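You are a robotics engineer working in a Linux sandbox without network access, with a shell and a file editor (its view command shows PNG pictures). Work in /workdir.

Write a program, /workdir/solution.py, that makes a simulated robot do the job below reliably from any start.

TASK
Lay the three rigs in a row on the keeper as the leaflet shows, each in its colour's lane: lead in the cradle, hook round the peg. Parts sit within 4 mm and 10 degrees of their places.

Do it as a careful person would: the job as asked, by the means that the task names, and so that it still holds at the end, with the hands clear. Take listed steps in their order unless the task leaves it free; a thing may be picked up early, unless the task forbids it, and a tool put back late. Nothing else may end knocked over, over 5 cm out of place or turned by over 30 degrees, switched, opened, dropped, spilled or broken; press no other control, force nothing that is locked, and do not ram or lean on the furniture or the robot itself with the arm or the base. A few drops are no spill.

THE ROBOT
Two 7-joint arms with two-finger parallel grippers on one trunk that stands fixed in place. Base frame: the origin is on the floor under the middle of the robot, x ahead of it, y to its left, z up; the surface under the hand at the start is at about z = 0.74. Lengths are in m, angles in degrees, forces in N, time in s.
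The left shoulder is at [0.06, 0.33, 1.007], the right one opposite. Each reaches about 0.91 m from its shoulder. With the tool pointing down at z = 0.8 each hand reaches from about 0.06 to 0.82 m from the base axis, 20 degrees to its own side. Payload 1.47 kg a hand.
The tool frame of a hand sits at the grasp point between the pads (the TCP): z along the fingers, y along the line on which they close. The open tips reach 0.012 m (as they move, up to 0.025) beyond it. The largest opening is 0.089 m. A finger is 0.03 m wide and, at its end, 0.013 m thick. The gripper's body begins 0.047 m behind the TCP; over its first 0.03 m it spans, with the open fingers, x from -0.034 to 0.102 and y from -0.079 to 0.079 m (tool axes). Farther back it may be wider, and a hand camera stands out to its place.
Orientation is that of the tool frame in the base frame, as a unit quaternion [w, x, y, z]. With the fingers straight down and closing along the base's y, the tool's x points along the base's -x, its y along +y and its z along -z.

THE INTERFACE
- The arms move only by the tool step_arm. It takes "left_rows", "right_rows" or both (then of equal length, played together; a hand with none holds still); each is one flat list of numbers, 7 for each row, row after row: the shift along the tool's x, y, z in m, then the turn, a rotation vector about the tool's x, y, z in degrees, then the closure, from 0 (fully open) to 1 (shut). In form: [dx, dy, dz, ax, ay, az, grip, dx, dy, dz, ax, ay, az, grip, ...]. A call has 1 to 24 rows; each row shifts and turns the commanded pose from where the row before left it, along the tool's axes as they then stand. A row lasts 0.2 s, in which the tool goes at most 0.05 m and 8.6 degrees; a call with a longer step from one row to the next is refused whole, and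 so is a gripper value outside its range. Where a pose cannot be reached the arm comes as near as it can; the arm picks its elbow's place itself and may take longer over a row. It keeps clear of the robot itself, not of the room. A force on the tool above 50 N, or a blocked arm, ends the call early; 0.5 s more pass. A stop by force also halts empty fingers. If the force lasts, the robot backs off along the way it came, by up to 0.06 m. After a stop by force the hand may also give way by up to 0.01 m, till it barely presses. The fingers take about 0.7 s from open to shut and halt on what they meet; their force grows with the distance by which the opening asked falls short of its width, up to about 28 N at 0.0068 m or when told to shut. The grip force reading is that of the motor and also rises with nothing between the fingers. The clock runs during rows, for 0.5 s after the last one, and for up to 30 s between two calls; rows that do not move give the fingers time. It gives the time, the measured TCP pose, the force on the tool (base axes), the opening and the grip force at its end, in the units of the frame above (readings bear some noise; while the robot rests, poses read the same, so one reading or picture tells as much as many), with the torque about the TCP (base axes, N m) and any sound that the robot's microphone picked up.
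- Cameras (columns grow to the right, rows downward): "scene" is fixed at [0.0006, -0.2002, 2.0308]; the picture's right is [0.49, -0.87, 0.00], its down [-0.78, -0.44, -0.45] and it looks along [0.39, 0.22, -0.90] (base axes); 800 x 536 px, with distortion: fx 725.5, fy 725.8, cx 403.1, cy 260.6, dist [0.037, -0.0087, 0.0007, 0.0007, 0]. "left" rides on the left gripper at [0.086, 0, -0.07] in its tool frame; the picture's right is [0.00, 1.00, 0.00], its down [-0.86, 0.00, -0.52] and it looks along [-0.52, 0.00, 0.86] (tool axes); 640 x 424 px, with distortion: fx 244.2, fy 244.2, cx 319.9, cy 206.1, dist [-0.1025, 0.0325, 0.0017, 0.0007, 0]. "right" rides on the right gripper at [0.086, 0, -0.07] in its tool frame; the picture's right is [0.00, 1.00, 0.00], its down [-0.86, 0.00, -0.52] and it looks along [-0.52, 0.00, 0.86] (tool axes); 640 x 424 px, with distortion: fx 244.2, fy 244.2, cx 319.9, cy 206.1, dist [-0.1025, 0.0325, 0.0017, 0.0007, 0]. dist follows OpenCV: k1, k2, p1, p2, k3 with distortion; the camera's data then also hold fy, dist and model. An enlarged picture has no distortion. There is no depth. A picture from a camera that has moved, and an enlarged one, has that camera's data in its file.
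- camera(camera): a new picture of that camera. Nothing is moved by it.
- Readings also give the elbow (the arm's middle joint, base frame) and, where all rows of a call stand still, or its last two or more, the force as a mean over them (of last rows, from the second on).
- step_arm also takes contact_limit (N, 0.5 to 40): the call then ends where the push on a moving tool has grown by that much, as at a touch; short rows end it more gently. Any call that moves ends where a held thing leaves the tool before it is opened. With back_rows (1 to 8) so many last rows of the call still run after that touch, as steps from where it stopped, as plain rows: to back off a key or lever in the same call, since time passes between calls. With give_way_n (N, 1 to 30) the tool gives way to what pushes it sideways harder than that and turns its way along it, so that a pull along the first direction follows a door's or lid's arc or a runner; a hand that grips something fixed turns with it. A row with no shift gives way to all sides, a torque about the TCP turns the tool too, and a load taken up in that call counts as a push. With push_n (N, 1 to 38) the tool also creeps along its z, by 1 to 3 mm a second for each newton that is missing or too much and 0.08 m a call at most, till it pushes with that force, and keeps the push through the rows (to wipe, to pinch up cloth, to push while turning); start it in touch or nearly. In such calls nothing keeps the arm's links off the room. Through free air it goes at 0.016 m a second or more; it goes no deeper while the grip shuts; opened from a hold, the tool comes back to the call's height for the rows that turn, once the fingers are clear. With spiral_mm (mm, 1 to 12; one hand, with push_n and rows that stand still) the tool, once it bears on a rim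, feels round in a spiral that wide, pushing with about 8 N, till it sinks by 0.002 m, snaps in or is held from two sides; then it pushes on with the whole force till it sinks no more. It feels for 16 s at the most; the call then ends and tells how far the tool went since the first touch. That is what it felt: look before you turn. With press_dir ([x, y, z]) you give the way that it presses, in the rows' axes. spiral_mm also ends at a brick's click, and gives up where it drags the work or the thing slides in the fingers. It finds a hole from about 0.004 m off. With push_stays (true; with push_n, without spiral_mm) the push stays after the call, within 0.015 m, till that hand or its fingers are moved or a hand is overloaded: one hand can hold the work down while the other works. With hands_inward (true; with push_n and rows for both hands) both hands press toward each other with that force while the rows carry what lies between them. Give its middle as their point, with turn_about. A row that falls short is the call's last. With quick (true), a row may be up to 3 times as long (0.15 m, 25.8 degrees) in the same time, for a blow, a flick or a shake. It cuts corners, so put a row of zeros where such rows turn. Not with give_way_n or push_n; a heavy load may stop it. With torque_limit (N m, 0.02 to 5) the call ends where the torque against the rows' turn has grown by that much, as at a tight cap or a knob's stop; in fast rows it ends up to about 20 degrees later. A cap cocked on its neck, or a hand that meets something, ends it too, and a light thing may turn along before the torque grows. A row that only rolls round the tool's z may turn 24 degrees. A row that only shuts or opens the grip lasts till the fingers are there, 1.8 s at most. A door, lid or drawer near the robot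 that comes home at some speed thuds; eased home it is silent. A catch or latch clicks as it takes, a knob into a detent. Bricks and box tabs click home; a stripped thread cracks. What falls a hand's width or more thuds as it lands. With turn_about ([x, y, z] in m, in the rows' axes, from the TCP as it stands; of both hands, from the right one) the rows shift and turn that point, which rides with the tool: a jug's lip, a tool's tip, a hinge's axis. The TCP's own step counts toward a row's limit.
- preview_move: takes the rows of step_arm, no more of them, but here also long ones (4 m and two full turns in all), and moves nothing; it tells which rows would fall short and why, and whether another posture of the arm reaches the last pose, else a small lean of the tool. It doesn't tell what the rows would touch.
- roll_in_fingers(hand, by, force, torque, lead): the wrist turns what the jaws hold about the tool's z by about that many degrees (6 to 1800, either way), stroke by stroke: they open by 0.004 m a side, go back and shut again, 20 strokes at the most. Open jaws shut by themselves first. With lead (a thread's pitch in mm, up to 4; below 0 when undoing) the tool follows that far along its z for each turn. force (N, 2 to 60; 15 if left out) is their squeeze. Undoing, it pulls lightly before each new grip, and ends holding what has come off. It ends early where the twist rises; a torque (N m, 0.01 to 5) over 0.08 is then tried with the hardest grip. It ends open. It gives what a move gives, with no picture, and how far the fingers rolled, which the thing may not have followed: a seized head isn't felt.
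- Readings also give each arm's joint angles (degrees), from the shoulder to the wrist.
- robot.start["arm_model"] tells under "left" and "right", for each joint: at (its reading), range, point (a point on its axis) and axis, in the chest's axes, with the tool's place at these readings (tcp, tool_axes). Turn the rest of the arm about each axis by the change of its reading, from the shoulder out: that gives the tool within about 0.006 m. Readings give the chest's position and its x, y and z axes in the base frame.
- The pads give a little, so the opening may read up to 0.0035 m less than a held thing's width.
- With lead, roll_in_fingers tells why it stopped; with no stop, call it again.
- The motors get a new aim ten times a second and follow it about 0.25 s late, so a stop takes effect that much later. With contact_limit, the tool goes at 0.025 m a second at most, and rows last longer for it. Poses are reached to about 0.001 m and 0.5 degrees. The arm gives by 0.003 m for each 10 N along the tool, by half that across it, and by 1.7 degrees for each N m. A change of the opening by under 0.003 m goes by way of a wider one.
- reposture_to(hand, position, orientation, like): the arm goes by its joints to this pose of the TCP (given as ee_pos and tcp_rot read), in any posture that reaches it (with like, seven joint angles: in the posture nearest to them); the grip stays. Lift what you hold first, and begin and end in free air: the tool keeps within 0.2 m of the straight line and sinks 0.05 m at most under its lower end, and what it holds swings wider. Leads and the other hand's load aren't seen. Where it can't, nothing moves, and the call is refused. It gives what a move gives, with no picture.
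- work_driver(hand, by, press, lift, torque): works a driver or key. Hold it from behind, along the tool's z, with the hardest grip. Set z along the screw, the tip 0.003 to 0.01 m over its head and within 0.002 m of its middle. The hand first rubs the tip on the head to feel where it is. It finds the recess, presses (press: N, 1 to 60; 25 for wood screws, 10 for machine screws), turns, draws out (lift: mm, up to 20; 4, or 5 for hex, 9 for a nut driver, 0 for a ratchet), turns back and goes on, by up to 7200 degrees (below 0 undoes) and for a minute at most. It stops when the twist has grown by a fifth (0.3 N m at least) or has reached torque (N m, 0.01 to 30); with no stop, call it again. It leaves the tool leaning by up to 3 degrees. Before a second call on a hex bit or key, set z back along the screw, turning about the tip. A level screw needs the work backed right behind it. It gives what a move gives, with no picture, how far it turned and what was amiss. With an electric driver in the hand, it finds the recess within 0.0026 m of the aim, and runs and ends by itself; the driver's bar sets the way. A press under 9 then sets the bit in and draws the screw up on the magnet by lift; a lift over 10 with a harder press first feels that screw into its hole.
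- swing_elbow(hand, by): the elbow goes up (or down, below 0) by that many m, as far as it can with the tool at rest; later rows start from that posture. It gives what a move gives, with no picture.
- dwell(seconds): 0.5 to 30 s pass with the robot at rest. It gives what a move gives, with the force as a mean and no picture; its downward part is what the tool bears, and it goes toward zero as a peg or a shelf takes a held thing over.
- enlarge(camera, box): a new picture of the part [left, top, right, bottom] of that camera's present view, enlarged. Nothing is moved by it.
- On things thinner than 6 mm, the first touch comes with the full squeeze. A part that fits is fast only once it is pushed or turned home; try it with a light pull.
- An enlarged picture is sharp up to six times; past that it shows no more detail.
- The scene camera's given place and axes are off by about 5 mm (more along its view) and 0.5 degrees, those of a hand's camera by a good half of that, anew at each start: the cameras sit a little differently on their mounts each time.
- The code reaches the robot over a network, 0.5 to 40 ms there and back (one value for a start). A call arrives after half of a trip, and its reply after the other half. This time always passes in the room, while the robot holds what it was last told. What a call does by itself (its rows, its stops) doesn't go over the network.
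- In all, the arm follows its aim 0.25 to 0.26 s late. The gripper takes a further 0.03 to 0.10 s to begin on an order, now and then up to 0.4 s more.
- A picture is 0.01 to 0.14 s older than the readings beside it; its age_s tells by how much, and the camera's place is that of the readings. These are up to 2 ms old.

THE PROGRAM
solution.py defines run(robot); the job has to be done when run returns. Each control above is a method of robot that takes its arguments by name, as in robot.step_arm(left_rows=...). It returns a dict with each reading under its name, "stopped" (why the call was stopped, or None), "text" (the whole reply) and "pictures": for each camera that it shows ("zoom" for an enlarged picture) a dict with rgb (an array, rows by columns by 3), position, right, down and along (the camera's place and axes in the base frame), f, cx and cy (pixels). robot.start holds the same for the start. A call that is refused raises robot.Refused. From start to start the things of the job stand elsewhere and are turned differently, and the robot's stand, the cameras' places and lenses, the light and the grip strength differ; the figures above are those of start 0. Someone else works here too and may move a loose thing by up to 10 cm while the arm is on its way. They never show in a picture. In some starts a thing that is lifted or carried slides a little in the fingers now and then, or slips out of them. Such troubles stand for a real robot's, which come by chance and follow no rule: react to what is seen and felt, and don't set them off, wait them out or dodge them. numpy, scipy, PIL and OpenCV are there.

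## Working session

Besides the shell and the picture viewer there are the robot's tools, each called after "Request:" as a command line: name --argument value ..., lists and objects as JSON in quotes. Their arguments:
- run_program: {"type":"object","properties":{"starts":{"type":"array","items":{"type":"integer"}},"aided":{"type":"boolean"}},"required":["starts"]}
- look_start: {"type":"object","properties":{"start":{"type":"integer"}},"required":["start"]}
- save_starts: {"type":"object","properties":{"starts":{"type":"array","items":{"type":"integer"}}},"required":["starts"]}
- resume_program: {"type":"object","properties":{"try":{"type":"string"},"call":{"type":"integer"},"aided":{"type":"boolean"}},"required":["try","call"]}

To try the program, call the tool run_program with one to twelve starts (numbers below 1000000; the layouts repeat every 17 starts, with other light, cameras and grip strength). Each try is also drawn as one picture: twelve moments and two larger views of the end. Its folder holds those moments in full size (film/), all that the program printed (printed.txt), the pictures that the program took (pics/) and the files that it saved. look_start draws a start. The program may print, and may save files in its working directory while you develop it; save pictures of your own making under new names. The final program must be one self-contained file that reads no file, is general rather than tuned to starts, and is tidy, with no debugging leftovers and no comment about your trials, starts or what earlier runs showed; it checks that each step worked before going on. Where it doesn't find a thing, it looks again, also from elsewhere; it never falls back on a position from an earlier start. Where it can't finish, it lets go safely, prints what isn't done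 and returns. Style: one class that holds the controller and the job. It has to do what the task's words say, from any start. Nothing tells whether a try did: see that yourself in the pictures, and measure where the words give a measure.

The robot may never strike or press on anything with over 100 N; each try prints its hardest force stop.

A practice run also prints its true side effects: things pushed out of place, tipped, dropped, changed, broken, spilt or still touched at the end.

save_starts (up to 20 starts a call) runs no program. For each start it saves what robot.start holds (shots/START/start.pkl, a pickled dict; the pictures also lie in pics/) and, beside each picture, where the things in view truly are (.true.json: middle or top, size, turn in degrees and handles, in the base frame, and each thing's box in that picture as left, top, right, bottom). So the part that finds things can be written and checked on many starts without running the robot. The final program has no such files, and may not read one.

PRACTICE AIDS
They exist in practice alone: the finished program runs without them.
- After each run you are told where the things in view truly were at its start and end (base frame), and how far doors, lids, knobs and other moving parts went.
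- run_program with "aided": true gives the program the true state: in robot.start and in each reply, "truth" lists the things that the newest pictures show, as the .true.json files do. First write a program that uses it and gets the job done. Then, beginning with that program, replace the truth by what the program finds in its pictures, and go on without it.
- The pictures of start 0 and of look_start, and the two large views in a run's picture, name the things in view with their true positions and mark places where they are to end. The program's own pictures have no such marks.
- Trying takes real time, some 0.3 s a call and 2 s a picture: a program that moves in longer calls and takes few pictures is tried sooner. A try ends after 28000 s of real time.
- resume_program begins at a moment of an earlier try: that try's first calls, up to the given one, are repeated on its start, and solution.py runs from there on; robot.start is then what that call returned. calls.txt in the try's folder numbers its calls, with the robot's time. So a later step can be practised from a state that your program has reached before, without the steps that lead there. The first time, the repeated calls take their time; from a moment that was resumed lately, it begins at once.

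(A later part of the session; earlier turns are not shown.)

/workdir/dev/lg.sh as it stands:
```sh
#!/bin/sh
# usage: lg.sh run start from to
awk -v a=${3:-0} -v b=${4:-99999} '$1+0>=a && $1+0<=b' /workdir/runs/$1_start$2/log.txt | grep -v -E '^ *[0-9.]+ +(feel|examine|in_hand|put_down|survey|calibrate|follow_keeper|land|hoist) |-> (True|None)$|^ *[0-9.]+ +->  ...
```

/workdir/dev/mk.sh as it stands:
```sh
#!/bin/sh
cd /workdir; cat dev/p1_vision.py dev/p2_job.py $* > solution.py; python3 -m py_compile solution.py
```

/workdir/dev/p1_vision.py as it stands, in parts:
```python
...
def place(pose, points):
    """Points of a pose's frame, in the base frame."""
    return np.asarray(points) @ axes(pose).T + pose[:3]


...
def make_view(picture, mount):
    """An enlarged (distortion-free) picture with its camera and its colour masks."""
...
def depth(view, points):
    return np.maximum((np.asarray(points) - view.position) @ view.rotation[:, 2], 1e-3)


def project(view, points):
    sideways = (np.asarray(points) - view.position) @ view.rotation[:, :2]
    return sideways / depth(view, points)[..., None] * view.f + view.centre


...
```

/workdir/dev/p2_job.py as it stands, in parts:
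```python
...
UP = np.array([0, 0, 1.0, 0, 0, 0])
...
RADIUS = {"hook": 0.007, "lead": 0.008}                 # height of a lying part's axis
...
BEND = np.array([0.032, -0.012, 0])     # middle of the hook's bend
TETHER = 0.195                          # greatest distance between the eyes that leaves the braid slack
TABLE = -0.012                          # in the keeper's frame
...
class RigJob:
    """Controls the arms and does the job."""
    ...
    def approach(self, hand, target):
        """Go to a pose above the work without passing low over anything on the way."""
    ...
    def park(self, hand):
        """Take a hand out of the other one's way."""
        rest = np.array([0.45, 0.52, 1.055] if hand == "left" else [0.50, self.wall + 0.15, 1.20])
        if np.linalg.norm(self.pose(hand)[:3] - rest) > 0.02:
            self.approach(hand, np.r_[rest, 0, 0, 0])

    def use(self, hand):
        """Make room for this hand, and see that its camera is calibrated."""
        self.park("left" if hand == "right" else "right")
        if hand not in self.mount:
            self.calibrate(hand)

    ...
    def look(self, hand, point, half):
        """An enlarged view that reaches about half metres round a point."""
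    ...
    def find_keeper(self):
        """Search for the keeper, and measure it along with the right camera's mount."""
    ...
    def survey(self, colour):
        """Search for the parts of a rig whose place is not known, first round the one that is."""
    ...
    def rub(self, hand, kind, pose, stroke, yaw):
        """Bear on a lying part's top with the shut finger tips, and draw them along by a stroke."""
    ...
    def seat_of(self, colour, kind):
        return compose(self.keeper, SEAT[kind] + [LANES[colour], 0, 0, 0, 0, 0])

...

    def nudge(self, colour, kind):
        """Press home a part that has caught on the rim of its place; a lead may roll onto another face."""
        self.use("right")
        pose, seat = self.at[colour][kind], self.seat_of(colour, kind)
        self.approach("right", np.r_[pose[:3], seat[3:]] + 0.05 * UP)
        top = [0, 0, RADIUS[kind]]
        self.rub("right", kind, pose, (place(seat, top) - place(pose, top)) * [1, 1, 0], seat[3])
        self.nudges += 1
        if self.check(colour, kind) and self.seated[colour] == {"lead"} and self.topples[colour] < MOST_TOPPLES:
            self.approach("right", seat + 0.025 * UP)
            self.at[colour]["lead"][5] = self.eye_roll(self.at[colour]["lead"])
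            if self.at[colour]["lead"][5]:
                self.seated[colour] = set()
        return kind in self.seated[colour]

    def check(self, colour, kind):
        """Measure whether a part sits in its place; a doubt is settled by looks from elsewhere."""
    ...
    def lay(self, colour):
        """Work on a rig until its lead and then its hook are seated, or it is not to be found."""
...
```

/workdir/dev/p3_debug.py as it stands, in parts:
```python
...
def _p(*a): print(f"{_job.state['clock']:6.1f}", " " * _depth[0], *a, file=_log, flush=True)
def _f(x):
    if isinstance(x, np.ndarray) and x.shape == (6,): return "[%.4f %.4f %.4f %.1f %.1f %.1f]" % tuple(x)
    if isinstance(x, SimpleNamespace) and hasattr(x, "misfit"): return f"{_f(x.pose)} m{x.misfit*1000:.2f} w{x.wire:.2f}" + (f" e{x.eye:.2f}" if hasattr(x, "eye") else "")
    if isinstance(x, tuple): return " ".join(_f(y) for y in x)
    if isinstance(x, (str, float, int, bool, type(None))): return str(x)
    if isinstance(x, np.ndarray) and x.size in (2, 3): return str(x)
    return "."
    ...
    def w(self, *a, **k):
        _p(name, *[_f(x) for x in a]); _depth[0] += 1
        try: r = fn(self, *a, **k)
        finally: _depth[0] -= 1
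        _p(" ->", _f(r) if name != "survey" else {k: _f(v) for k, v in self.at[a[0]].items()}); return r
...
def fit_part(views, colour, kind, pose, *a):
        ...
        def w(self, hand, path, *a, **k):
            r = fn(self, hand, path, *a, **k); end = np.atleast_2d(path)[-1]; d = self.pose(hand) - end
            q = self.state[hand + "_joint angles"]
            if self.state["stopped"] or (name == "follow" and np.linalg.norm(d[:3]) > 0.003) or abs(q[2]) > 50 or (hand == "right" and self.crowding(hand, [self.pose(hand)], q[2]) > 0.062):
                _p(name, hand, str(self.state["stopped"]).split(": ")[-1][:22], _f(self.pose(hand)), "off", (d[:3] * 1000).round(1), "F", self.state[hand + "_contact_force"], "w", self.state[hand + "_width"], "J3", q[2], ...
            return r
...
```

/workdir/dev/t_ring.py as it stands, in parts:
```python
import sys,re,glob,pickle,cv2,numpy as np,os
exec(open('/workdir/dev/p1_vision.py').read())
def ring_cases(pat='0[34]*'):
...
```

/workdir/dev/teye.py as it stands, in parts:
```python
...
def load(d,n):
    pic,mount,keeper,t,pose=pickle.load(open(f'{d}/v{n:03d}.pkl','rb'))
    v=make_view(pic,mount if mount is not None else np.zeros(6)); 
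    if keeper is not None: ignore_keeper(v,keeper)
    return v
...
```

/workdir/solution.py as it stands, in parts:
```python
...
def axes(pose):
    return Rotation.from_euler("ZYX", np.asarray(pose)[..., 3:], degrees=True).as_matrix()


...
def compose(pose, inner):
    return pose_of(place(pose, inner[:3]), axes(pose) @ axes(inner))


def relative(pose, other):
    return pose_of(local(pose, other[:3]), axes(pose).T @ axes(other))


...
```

View /tmp/m.png

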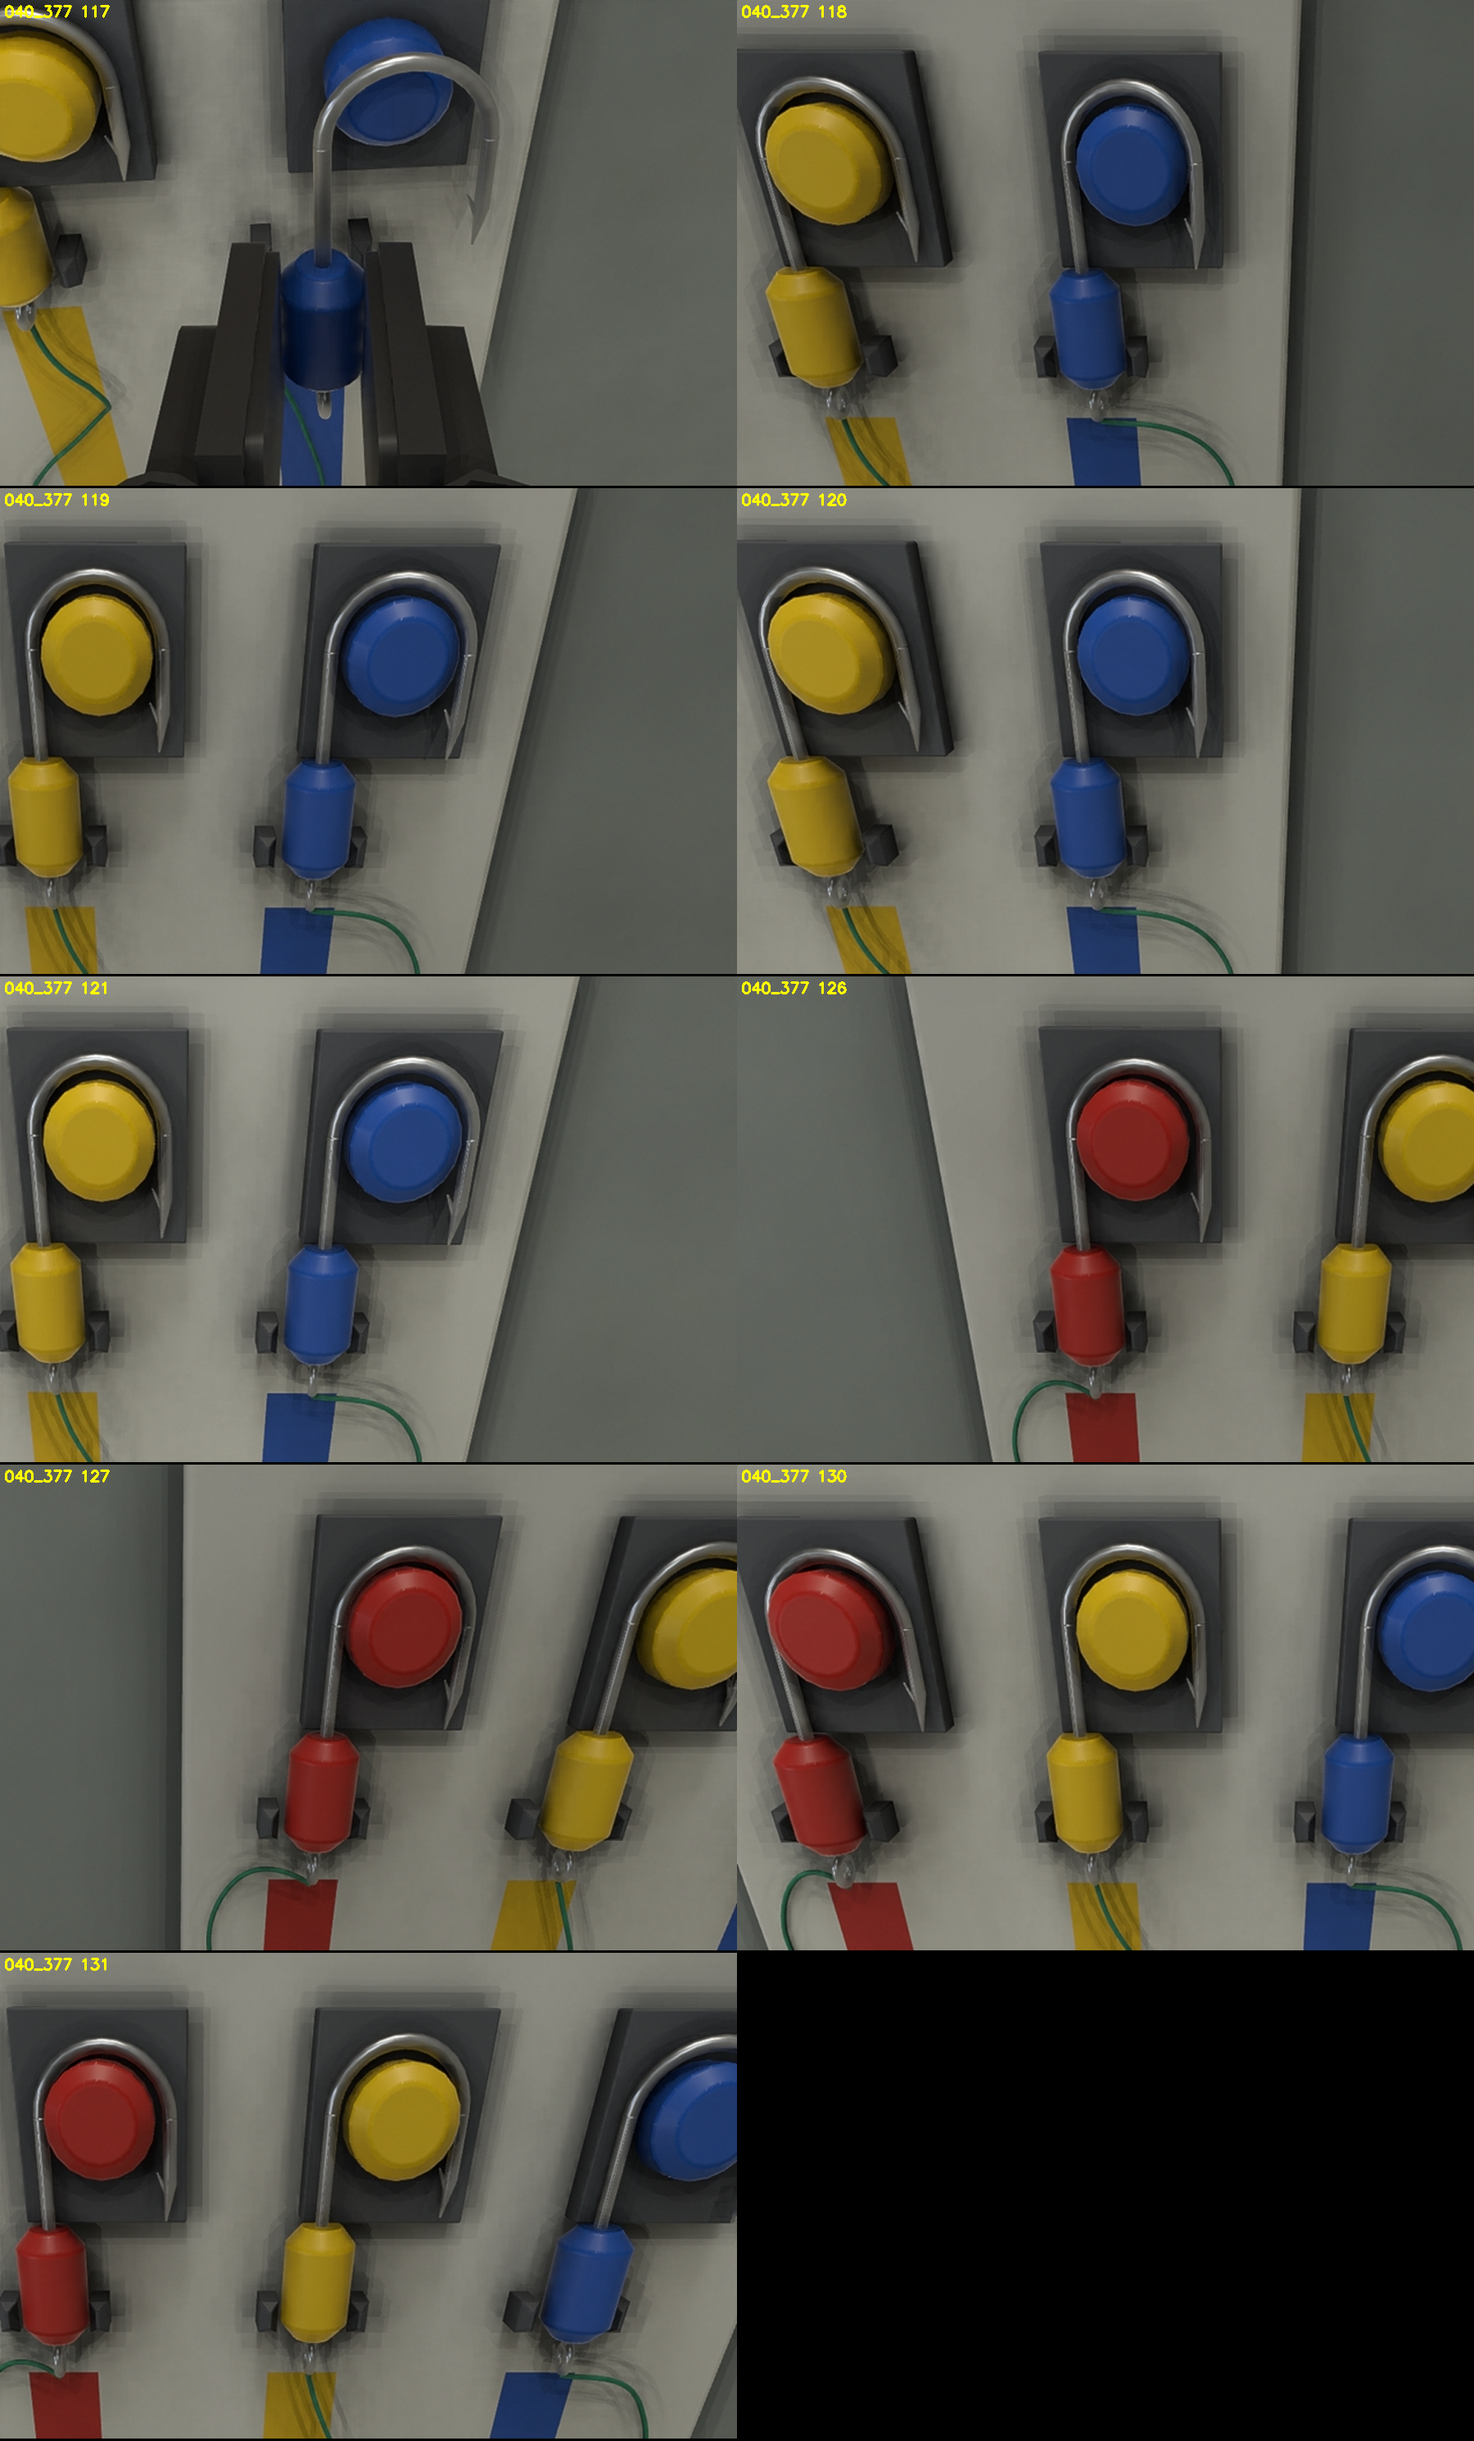

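```bash
cd /workdir && cat > dev/t_hookroll.py <<'E'
import re,glob,numpy as np,sys
from collections import defaultdict
rows=[]
for f in sorted(glob.glob('/workdir/runs/0[2-4]*_start*/log.txt')):
    run=f.split('/')[-2].replace('start','')
    if int(run[:3])<int(sys.argv[1]): continue
    L=open(f).read().split('\n'); ctx=None; touch=None
    for i,l in enumerate(L):
        if re.search(r' set_in \w+ hook',l): ctx='set'; touch=None
        if re.search(r' nudge \w+ hook',l): ctx='nudge'; touch=None
        g=re.search(r'follow right .*off \[ *(\S+) +(\S+) +(\S+) *\]',l)
        if g and ctx: touch=float(g[3])
        g=re.search(r' check (\w+) hook',l)
        if g:
            fits=[]
            for m in L[i+1:i+12]:
                if '->' in m or 'follow_keeper' in m: break
                h=re.search(r'fit \[([\d, ]+)\] \w+ hook \[([^]]*)\] m(\S+) w(\S+) TRUE \[([^]]*)\] (\S+) t(\d+)',m)
                if h: fits.append(h)
            if fits:
                h=fits[0]; p=[float(x) for x in h[2].split()]
                rows.append((run,g[1],h[1],ctx or 'final',touch,p[5],p[4],int(h[7]),float(h[4])))
            ctx=None; touch=None
good=np.array([r[5] for r in rows if r[7]<=2])
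print(len(good),np.percentile(good,[0,1,5,10,25,50,75,95,100]))
t=np.array([r[4] if r[4] is not None else -1 for r in rows if r[7]<=2 and r[3]=='set']); print('touch',len(t),np.percentile(t,[0,10,25,50,75,90,95,100]))
t=np.array([r[4] if r[4] is not None else -1 for r in rows if r[7]<=2 and r[3]=='nudge']); print('nudge touch',t)
for r in rows:
    if r[7]>2 or r[5]<-8: print(r)
E
python3 dev/t_hookroll.py 28
```

```text
458 [-8.6   -7.9   -7.    -6.8   -6.075 -4.9   -3.7   -2.2   -0.4  ]
touch 200 [-1.     0.5    1.075  2.45   5.3    7.1    8.3   11.2  ]
nudge touch [ 2.4  4.9  3.5  2.8  3.7  2.8  1.4  3.   2.6  3.7  3.6  2.4  2.5  2.1
  1.8  3.1 -3.3  2.7  3.1  2.1  1.5  2.5  1.6  2.8  2.2  2.2  2.7  2.3
  2.3  2.8  2.6  3.4  2.9  3.6  4.  -3.   3.   2.3  1.9  2.6  1.9  2.1
  2.2  3.1  1.7  2.3  1.7 -2.8  2.7 -2.6]
('030_45', 'yellow', '163, 164', 'final', None, 8.6, -7.5, 14, 0.91)
('030_47', 'red', '309, 310', 'final', None, -3.9, 47.3, 13, 0.72)
('030_48', 'red', '146, 147', 'final', None, -7.1, 47.3, 118, 0.76)
('030_48', 'red', '215, 216', 'final', None, -6.8, 46.8, 118, 0.82)
('030_48', 'red', '281, 282', 'final', None, -7.2, 47.1, 118, 0.79)
('032_49', 'blue', '123, 124', 'final', None, -8.1, 2.2, 0, 0.82)
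('033_50', 'blue', '102, 103', 'set', 2.9, -8.2, 2.0, 0, 0.86)
('033_58', 'yellow', '85, 86', 'set', 4.9, -9.3, -1.4, 13, 0.91)
('033_58', 'yellow', '213, 214', 'final', None, -8.1, -0.9, 10, 0.91)
('034_105', 'blue', '122, 123', 'set', 10.1, -8.8, -0.3, 12, 0.91)
('034_105', 'blue', '136, 137', 'final', None, -7.9, -0.3, 12, 0.91)
('034_108', 'yellow', '56, 57', 'set', 8.8, -7.3, 0.2, 21, 0.28)
('034_108', 'yellow', '65, 66', 'nudge', 5.6, 12.1, -9.4, 14, 0.91)
('034_110', 'red', '25, 26', 'set', -0.1, -8.1, 0.5, 0, 0.91)
('035_115', 'yellow', '58, 59', 'nudge', 3.0, -8.6, -0.9, 0, 0.91)
('035_117', 'red', '158, 159', 'final', None, -11.8, 1.1, 90, 0.62)
('035_117', 'red', '224, 225', 'final', None, -10.8, 4.3, 90, 0.48)
('035_117', 'red', '290, 291', 'final', None, -11.5, 1.4, 90, 0.67)
('040_358', 'red', '125, 126', 'set', 4.5, 3.8, -6.8, 12, 0.86)
('040_377', 'blue', '118, 119', 'set', 3.2, -9.4, -1.0, 12, 1.0)
('040_377', 'blue', '120, 121', 'nudge', 3.1, -9.6, -0.5, 11, 1.0)
('040_377', 'blue', '134, 135', 'final', None, -9.2, -0.9, 11, 1.0)
```

```bash
cd /workdir && cat dev/p10_hook.py; cat dev/p11_roll.py; W=170 dev/lg.sh 033 58 0 3000 | grep -n -A12 "set_in yellow hook" | head -40;  W=170 dev/lg.sh 034 105 0 3000 | grep -A12 "set_in blue hook" | head -40
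```

```text
# harness: set hooks in a little off, to see whether the nudge presses them home
MOST_TOPPLES = 0
_ih = RigJob.in_hand
def _ih2(self, hand, colour, kind, held):
    r = _ih(self, hand, colour, kind, held)
    return r + {"red": [0.0018, 0, 0, 0, 0, 0], "yellow": [0.0012, 0.0012, 0, 0, 0, 0], "blue": [0.0012, -0.0012, 0, 0, 0, 0]}[colour] if kind == "hook" else r
RigJob.in_hand = _ih2

VARIANTS=[(-0.002,3.5),(-0.0055,3.5),(-0.002,2.0)]
def TEST(job):
    job.park("left"); job.find_keeper()
    colour="red"
    job.stage_of=lambda c,k: compose(job.keeper, STAGE[k])
    for i in range(8):
        if len(job.at[colour])<2: job.survey(colour)
        if job.fetch(colour,"hook") and np.linalg.norm(job.at[colour]["hook"][:3]-job.stage_of(colour,"hook")[:3])<0.03: break
    job.use("right")
    for i in range(42):
        if job.state["clock"]>1050: break
        if "hook" not in job.at[colour]: job.survey(colour)
        if "hook" not in job.at[colour]: break
        pose=job.examine("right",colour,"hook")
        if pose is None: _p("RES none"); continue
        _p("STATE %.0f %.0f"%(pose[5]%360,pose[3]%360))
        spot=job.stage_of(colour,"hook")
        if np.linalg.norm(pose[:2]-spot[:2])>0.04 or abs(wrap(pose[3]-spot[3]))>50:
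            held,_=job.pick("right",colour,"hook",pose,0.004)
            if held is not None: job.shift("right",colour,"hook",held,spot)
            _p("RESET"); continue
        off,push=VARIANTS[i%3]
        r=pose[5]%360
        turn=min((RESTING_ROLL-r)%360,125) if 120<r<325 else -125
        stroke=-2*RADIUS["hook"]*np.radians(turn+10*np.sign(turn))*axes(np.r_[pose[:4],0,0])[:,1]
        yaw=min(pose[3]+90,pose[3]-90,key=lambda yaw: abs(wrap(yaw-job.heading("right",pose)))+180*(not job.camera_is_clear(np.r_[pose[:3],yaw,0,0])))
        p=np.r_[place(pose,[off,0,0]),pose[3:]]; hand="right"; self=job
        start=self.leaned(hand,np.r_[p[:3]-stroke/4+[0,0,RADIUS["hook"]],yaw,0,0])[0]
        self.closure[hand]=1.0; self.turn_to(hand,yaw); s1=s2=None
        if self.glide(hand,start+0.016*UP,speed=0.06) and self.lower(hand,start-0.004*UP)<0.010:
            shares=np.linspace(0,1,8+int(np.linalg.norm(stroke)/0.005))
            self.follow(hand,self.pose(hand)+np.outer(shares,np.r_[stroke,0,0,0]),push_n=push,contact_limit=15)
            s1=self.state["stopped"]
        else: s1="NOTOUCH"
        self.rise(hand,0.045,speed=0.08); s2=self.state["stopped"]
        self.closure[hand]=0.0
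        _p("ROLL",i%3,"%.0f"%r,"%.0f"%turn,"|",s1,"|",s2)
        job.at[colour]["hook"]=np.r_[pose[:3]+stroke/2,pose[3],0,pose[5]+turn]
146:718 set_in yellow hook [.0001 .0000 .0021 0.0 -1.0 9.4]
147-721 fit [84] yellow hook [.5045 -.1751 .7816 90.9 7.0 0.9] m0.48 w1.00 TRUE [ .5029 -.1752 0.78 ] 90 t7
148-724 fol touch [.5017 -.1757 .7660 89.7 5.7 -6.3] off [0.3 0.1 4.9] F [1.7, 0.1, 0.7] w .014 J3 -14.2 cr .000
149-728 check yellow hook
150-733 fit [85, 86] yellow hook [.5038 -.1756 .7596 91.5 -1.4 -9.3] m0.20 w0.91 TRUE [ .5035 -.1765 .761 ] 92 t13
151-733 check yellow lead
152-743 fit [87, 88] yellow lead [.5043 -.3998 .7601 270.8 -1.2 -0.4] m0.22 w1.00 TRUE [ .503 -.398 0.76 ] 91 t0
153-745 fol None [.4742 -.3629 .8840 90.6 0.0 -0.2] off [0.5 0.3 0. ] F [0.3, -0.8, -0.3] w .0889 J3 -20.9 cr .065
154-746 reposture right None [.4658 -.2490 .9381 90.6 -3.5 -0.3] off [-0.1 0.3 0.6] F [0.4, 0.4, 0.2] w .0889 J3 -12.5 cr .063
155-754 -> {'hook': '[.4666 .1632 .7560 144.8 6.9 -6.0]', 'lead': '[.4563 .0388 .7585 29.6 -7.6 -17.8]'}
156-758 fetch blue hook
157-765 fit [92, 93] blue hook [.4686 .1639 .7557 144.2 -3.9 20.0] m0.26 w1.00 TRUE [.4674 .1635 .754 ] 143 t14
158-765 pick right blue hook [.4686 .1639 .7557 144.2 -3.9 20.0] .005
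1204 set_in blue hook [.0002 .0000 .0019 0.0 -1.2 10.2]
1206 fit [121] blue hook [.5108 -.1745 .7835 89.8 7.1 -9.5] m0.55 w0.93 TRUE [ .5107 -.175 .781 ] 89 t9
1210 fol touch [.5084 -.1785 .7707 90.0 5.8 3.4] off [-0. -0.6 10.1] F [0.1, 0.6, 0.6] w .0141 J3 -5.2 cr .000
1214 check blue hook
1217 fol None [.4761 -.2046 .8199 89.8 0.3 0.2] off [-2.4 2.1 1.3] F [-0.1, 0.7, 0.1] w .0882 J3 -4.4 cr .022
1218 fit [122, 123] blue hook [.5083 -.1775 .7598 88.9 -0.3 -8.8] m0.23 w0.91 TRUE [ .5078 -.177 .761 ] 89 t12
1218 check blue lead
1220 fol None [.4768 -.2070 .8821 89.8 0.3 0.2] off [ 0.3 -2.5 -1.9] F [0.7, 0.0, -1.1] w .0882 J3 -4.3 cr .035
1229 fit [124, 125] blue lead [.5085 -.4003 .7602 271.1 -1.2 0.7] m0.10 w1.00 TRUE [ .508 -.397 0.76 ] 92 t180
1229 check red lead
1233 fol None [.4277 -.3642 .8831 89.8 -0.0 -0.2] off [ 0.3 0.9 -0.9] F [-0.4, 0.0, -0.9] w .0882 J3 -12.6 cr .064
1237 fit [126, 127] red lead [.3987 -.4013 .7599 90.4 0.9 1.4] m0.11 w1.00 TRUE [ .398 -.398 0.76 ] 91 t0
1237 check red hook
```

```bash
cd /workdir && python3 - <<'E'
import pickle,cv2,numpy as np
exec(open('dev/p1_vision.py').read())
def crop(run,n,lane):
    r,s=run.split('_'); pic,mount,keeper,t,hp=pickle.load(open(f'runs/{r}_start{s}/v{n:03d}.pkl','rb'))
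    v=make_view(pic,mount); c=project(v,place(keeper,[lane+0.0115,0.133,0.009])); sc=v.f/depth(v,place(keeper,[lane,0.133,0.009])); z=400/(0.044*sc)
    im=cv2.warpAffine(v.rgb[...,::-1],np.c_[z*np.eye(2),200-c*z],(400,400),flags=cv2.INTER_CUBIC); im=np.clip(im*(110/im.mean()),0,255).astype(np.uint8)
    cv2.putText(im,f'{run} {n}',(5,20),0,0.6,(0,255,255),2); return im
cs=[('033_58',85,0),('033_58',86,0),('034_105',122,.055),('034_105',123,.055),('040_377',118,.055),('040_377',119,.055),('040_377',130,0),('040_377',131,0),('035_115',58,0),('035_115',59,0),('034_110',25,-.055),('034_110',26,-.055)]
ims=[crop(*c) for c in cs]
cv2.imwrite('/tmp/m.png',np.vstack([np.hstack(ims[i:i+4]) for i in range(0,12,4)]))
E
```

```text
(no output)
```

View /tmp/m.png

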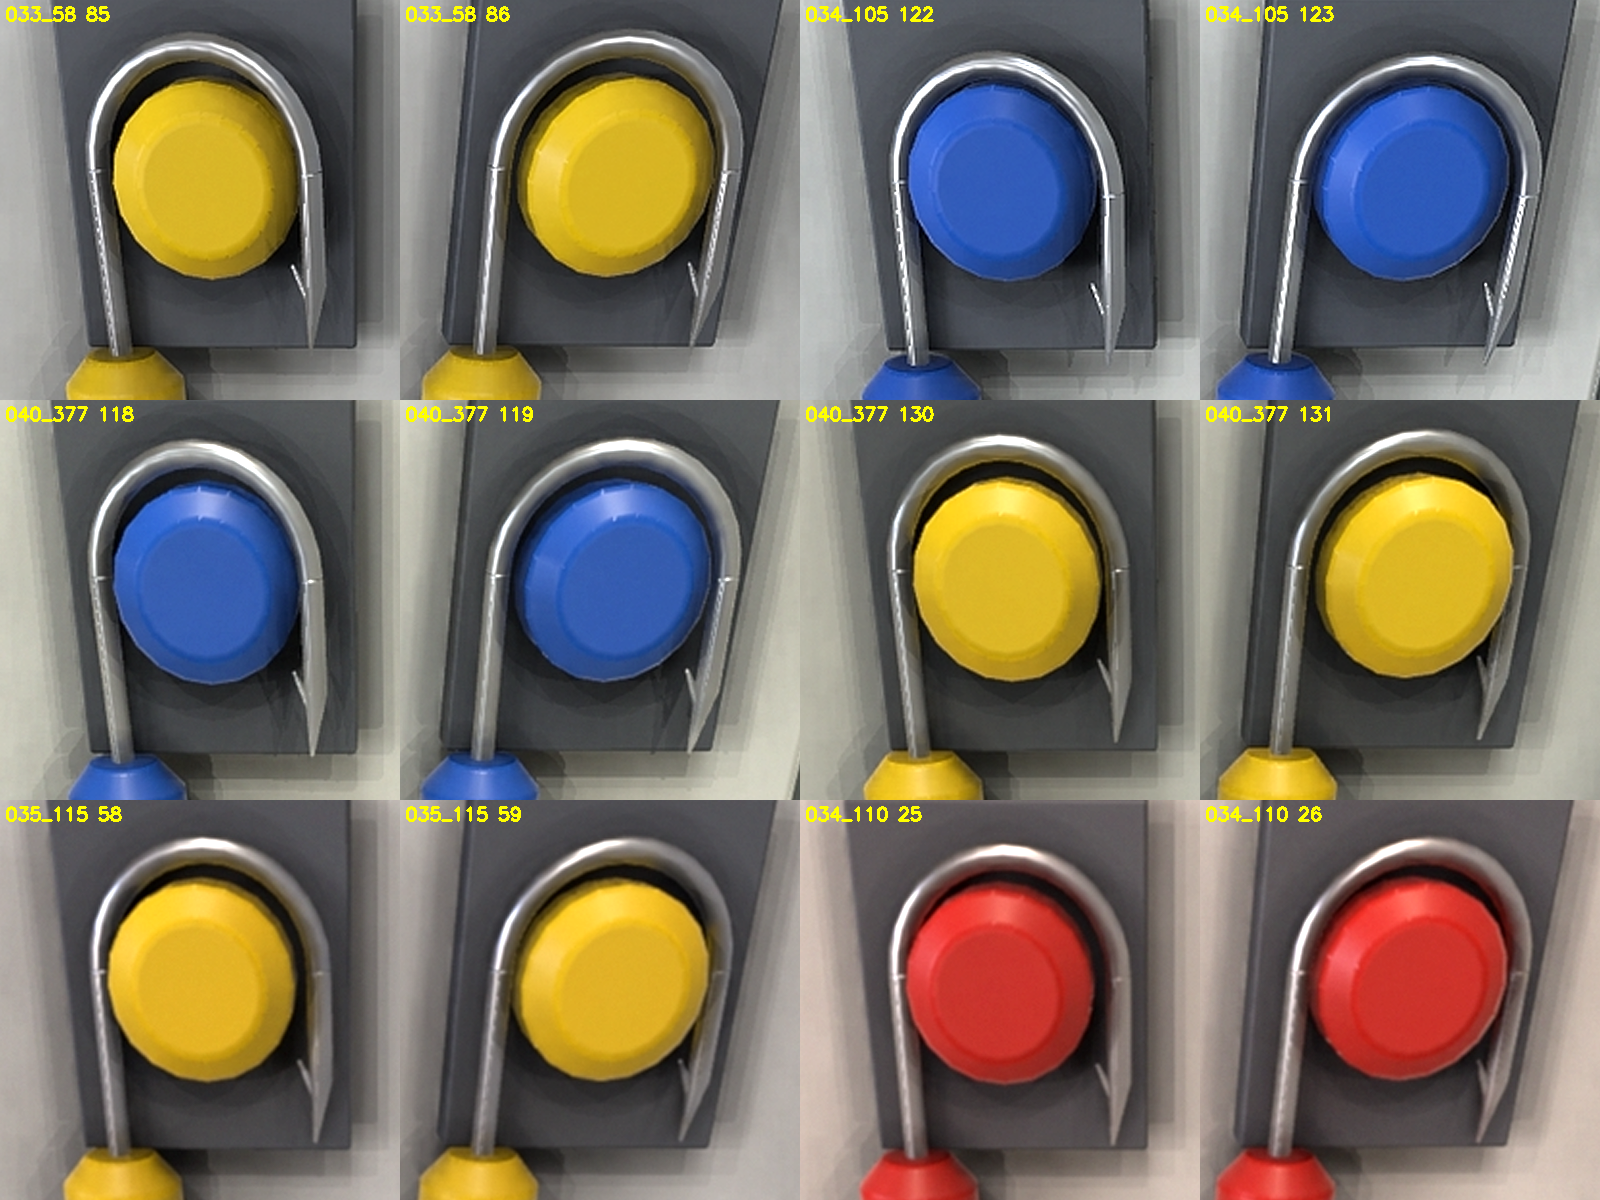

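```bash
cd /workdir && cp dev/p2_job.py dev/p2_c13a.py && python3 - <<'E'
s=open('dev/p2_job.py').read()
old=s[s.index('    def nudge(self'):s.index('        self.nudges += 1')]
new='''    def nudge(self, colour, kind):
        """Press home a part that has caught on the rim of its place; a lead may roll onto another face.

        A hook's bead is rolled a little further, which presses its point down past the peg.
        """
        self.use("right")
        pose, seat = self.at[colour][kind], self.seat_of(colour, kind)
        self.approach("right", np.r_[pose[:3], seat[3:]] + 0.05 * UP)
        stroke = place(seat, [0, -OVERROLL * (kind == "hook"), RADIUS[kind]]) - place(pose, [0, 0, RADIUS[kind]])
        self.rub("right", kind, pose, stroke * [1, 1, 0], seat[3])
'''
s=s.replace(old,new)
s=s.replace('''TETHER = 0.195 ''','''OVERROLL = 0.003
TETHER = 0.195 ''')
open('dev/p2_job.py','w').write(s)
E
cat > dev/p12_point.py <<'E'

# harness: roll a seated hook's point up onto the peg, and see whether the nudge brings it down
MOST_TOPPLES = 0
_ih = RigJob.in_hand
def _ih2(self, hand, colour, kind, held):
    return _ih(self, hand, colour, kind, held)
def TEST(job):
    global OVERROLL
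    job.park("left"); job.find_keeper()
    colour = "red"; job.survey(colour)
    job.uncover = lambda c: None
    job.lay(colour)
    def tilt(): return _truth[colour + " beaded hook"]["tilt"]
    def quick(tag):
        seat, views = job.seat_of(colour, "hook"), []
        for aside in (-0.03, 0.03):
            job.approach("right", compose(seat, np.array([-0.03, aside, 0.06, 0, 0, 0])))
            views.append(job.look("right", place(seat, BEND / 2), 0.045))
        fit = fit_part(views, colour, "hook", seat)
        _p("PT", tag, views[0].n, tilt(), _f(relative(seat, fit.pose)))
        job.at[colour]["hook"] = fit.pose
        return fit
    for i in range(40):
        if job.state["clock"] > 760 or len(job.seated[colour]) < 2: break
        seat = job.seat_of(colour, "hook")
        job.approach("right", seat + 0.05 * UP)
        job.rub("right", "hook", seat, axes(seat) @ [(0, 0.001, -0.001)[i % 3], (0.0035, 0.005)[i % 2], 0], seat[3])
        fit = quick("up%d" % (i % 6))
        OVERROLL = (0.003, 0.005)[i // 2 % 2]
        for k in range(3):
            if tilt() <= 2 and (k or i % 4): break
            pose = job.at[colour]["hook"]
            job.approach("right", np.r_[pose[:3], seat[3:]] + 0.05 * UP)
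            stroke = place(seat, [0, -OVERROLL, 0.007]) - place(pose, [0, 0, 0.007])
            job.rub("right", "hook", pose, stroke * [1, 1, 0], seat[3])
            quick("down%.0f" % (OVERROLL * 1000))
        if tilt() > 2:
            _p("PT stuck"); job.check(colour, "hook"); job.lay(colour)
E
dev/mk.sh dev/p3_debug.py dev/p12_point.py && python3 -c "import ast;ast.parse(open('solution.py').read())"
```

```text
(no output)
```

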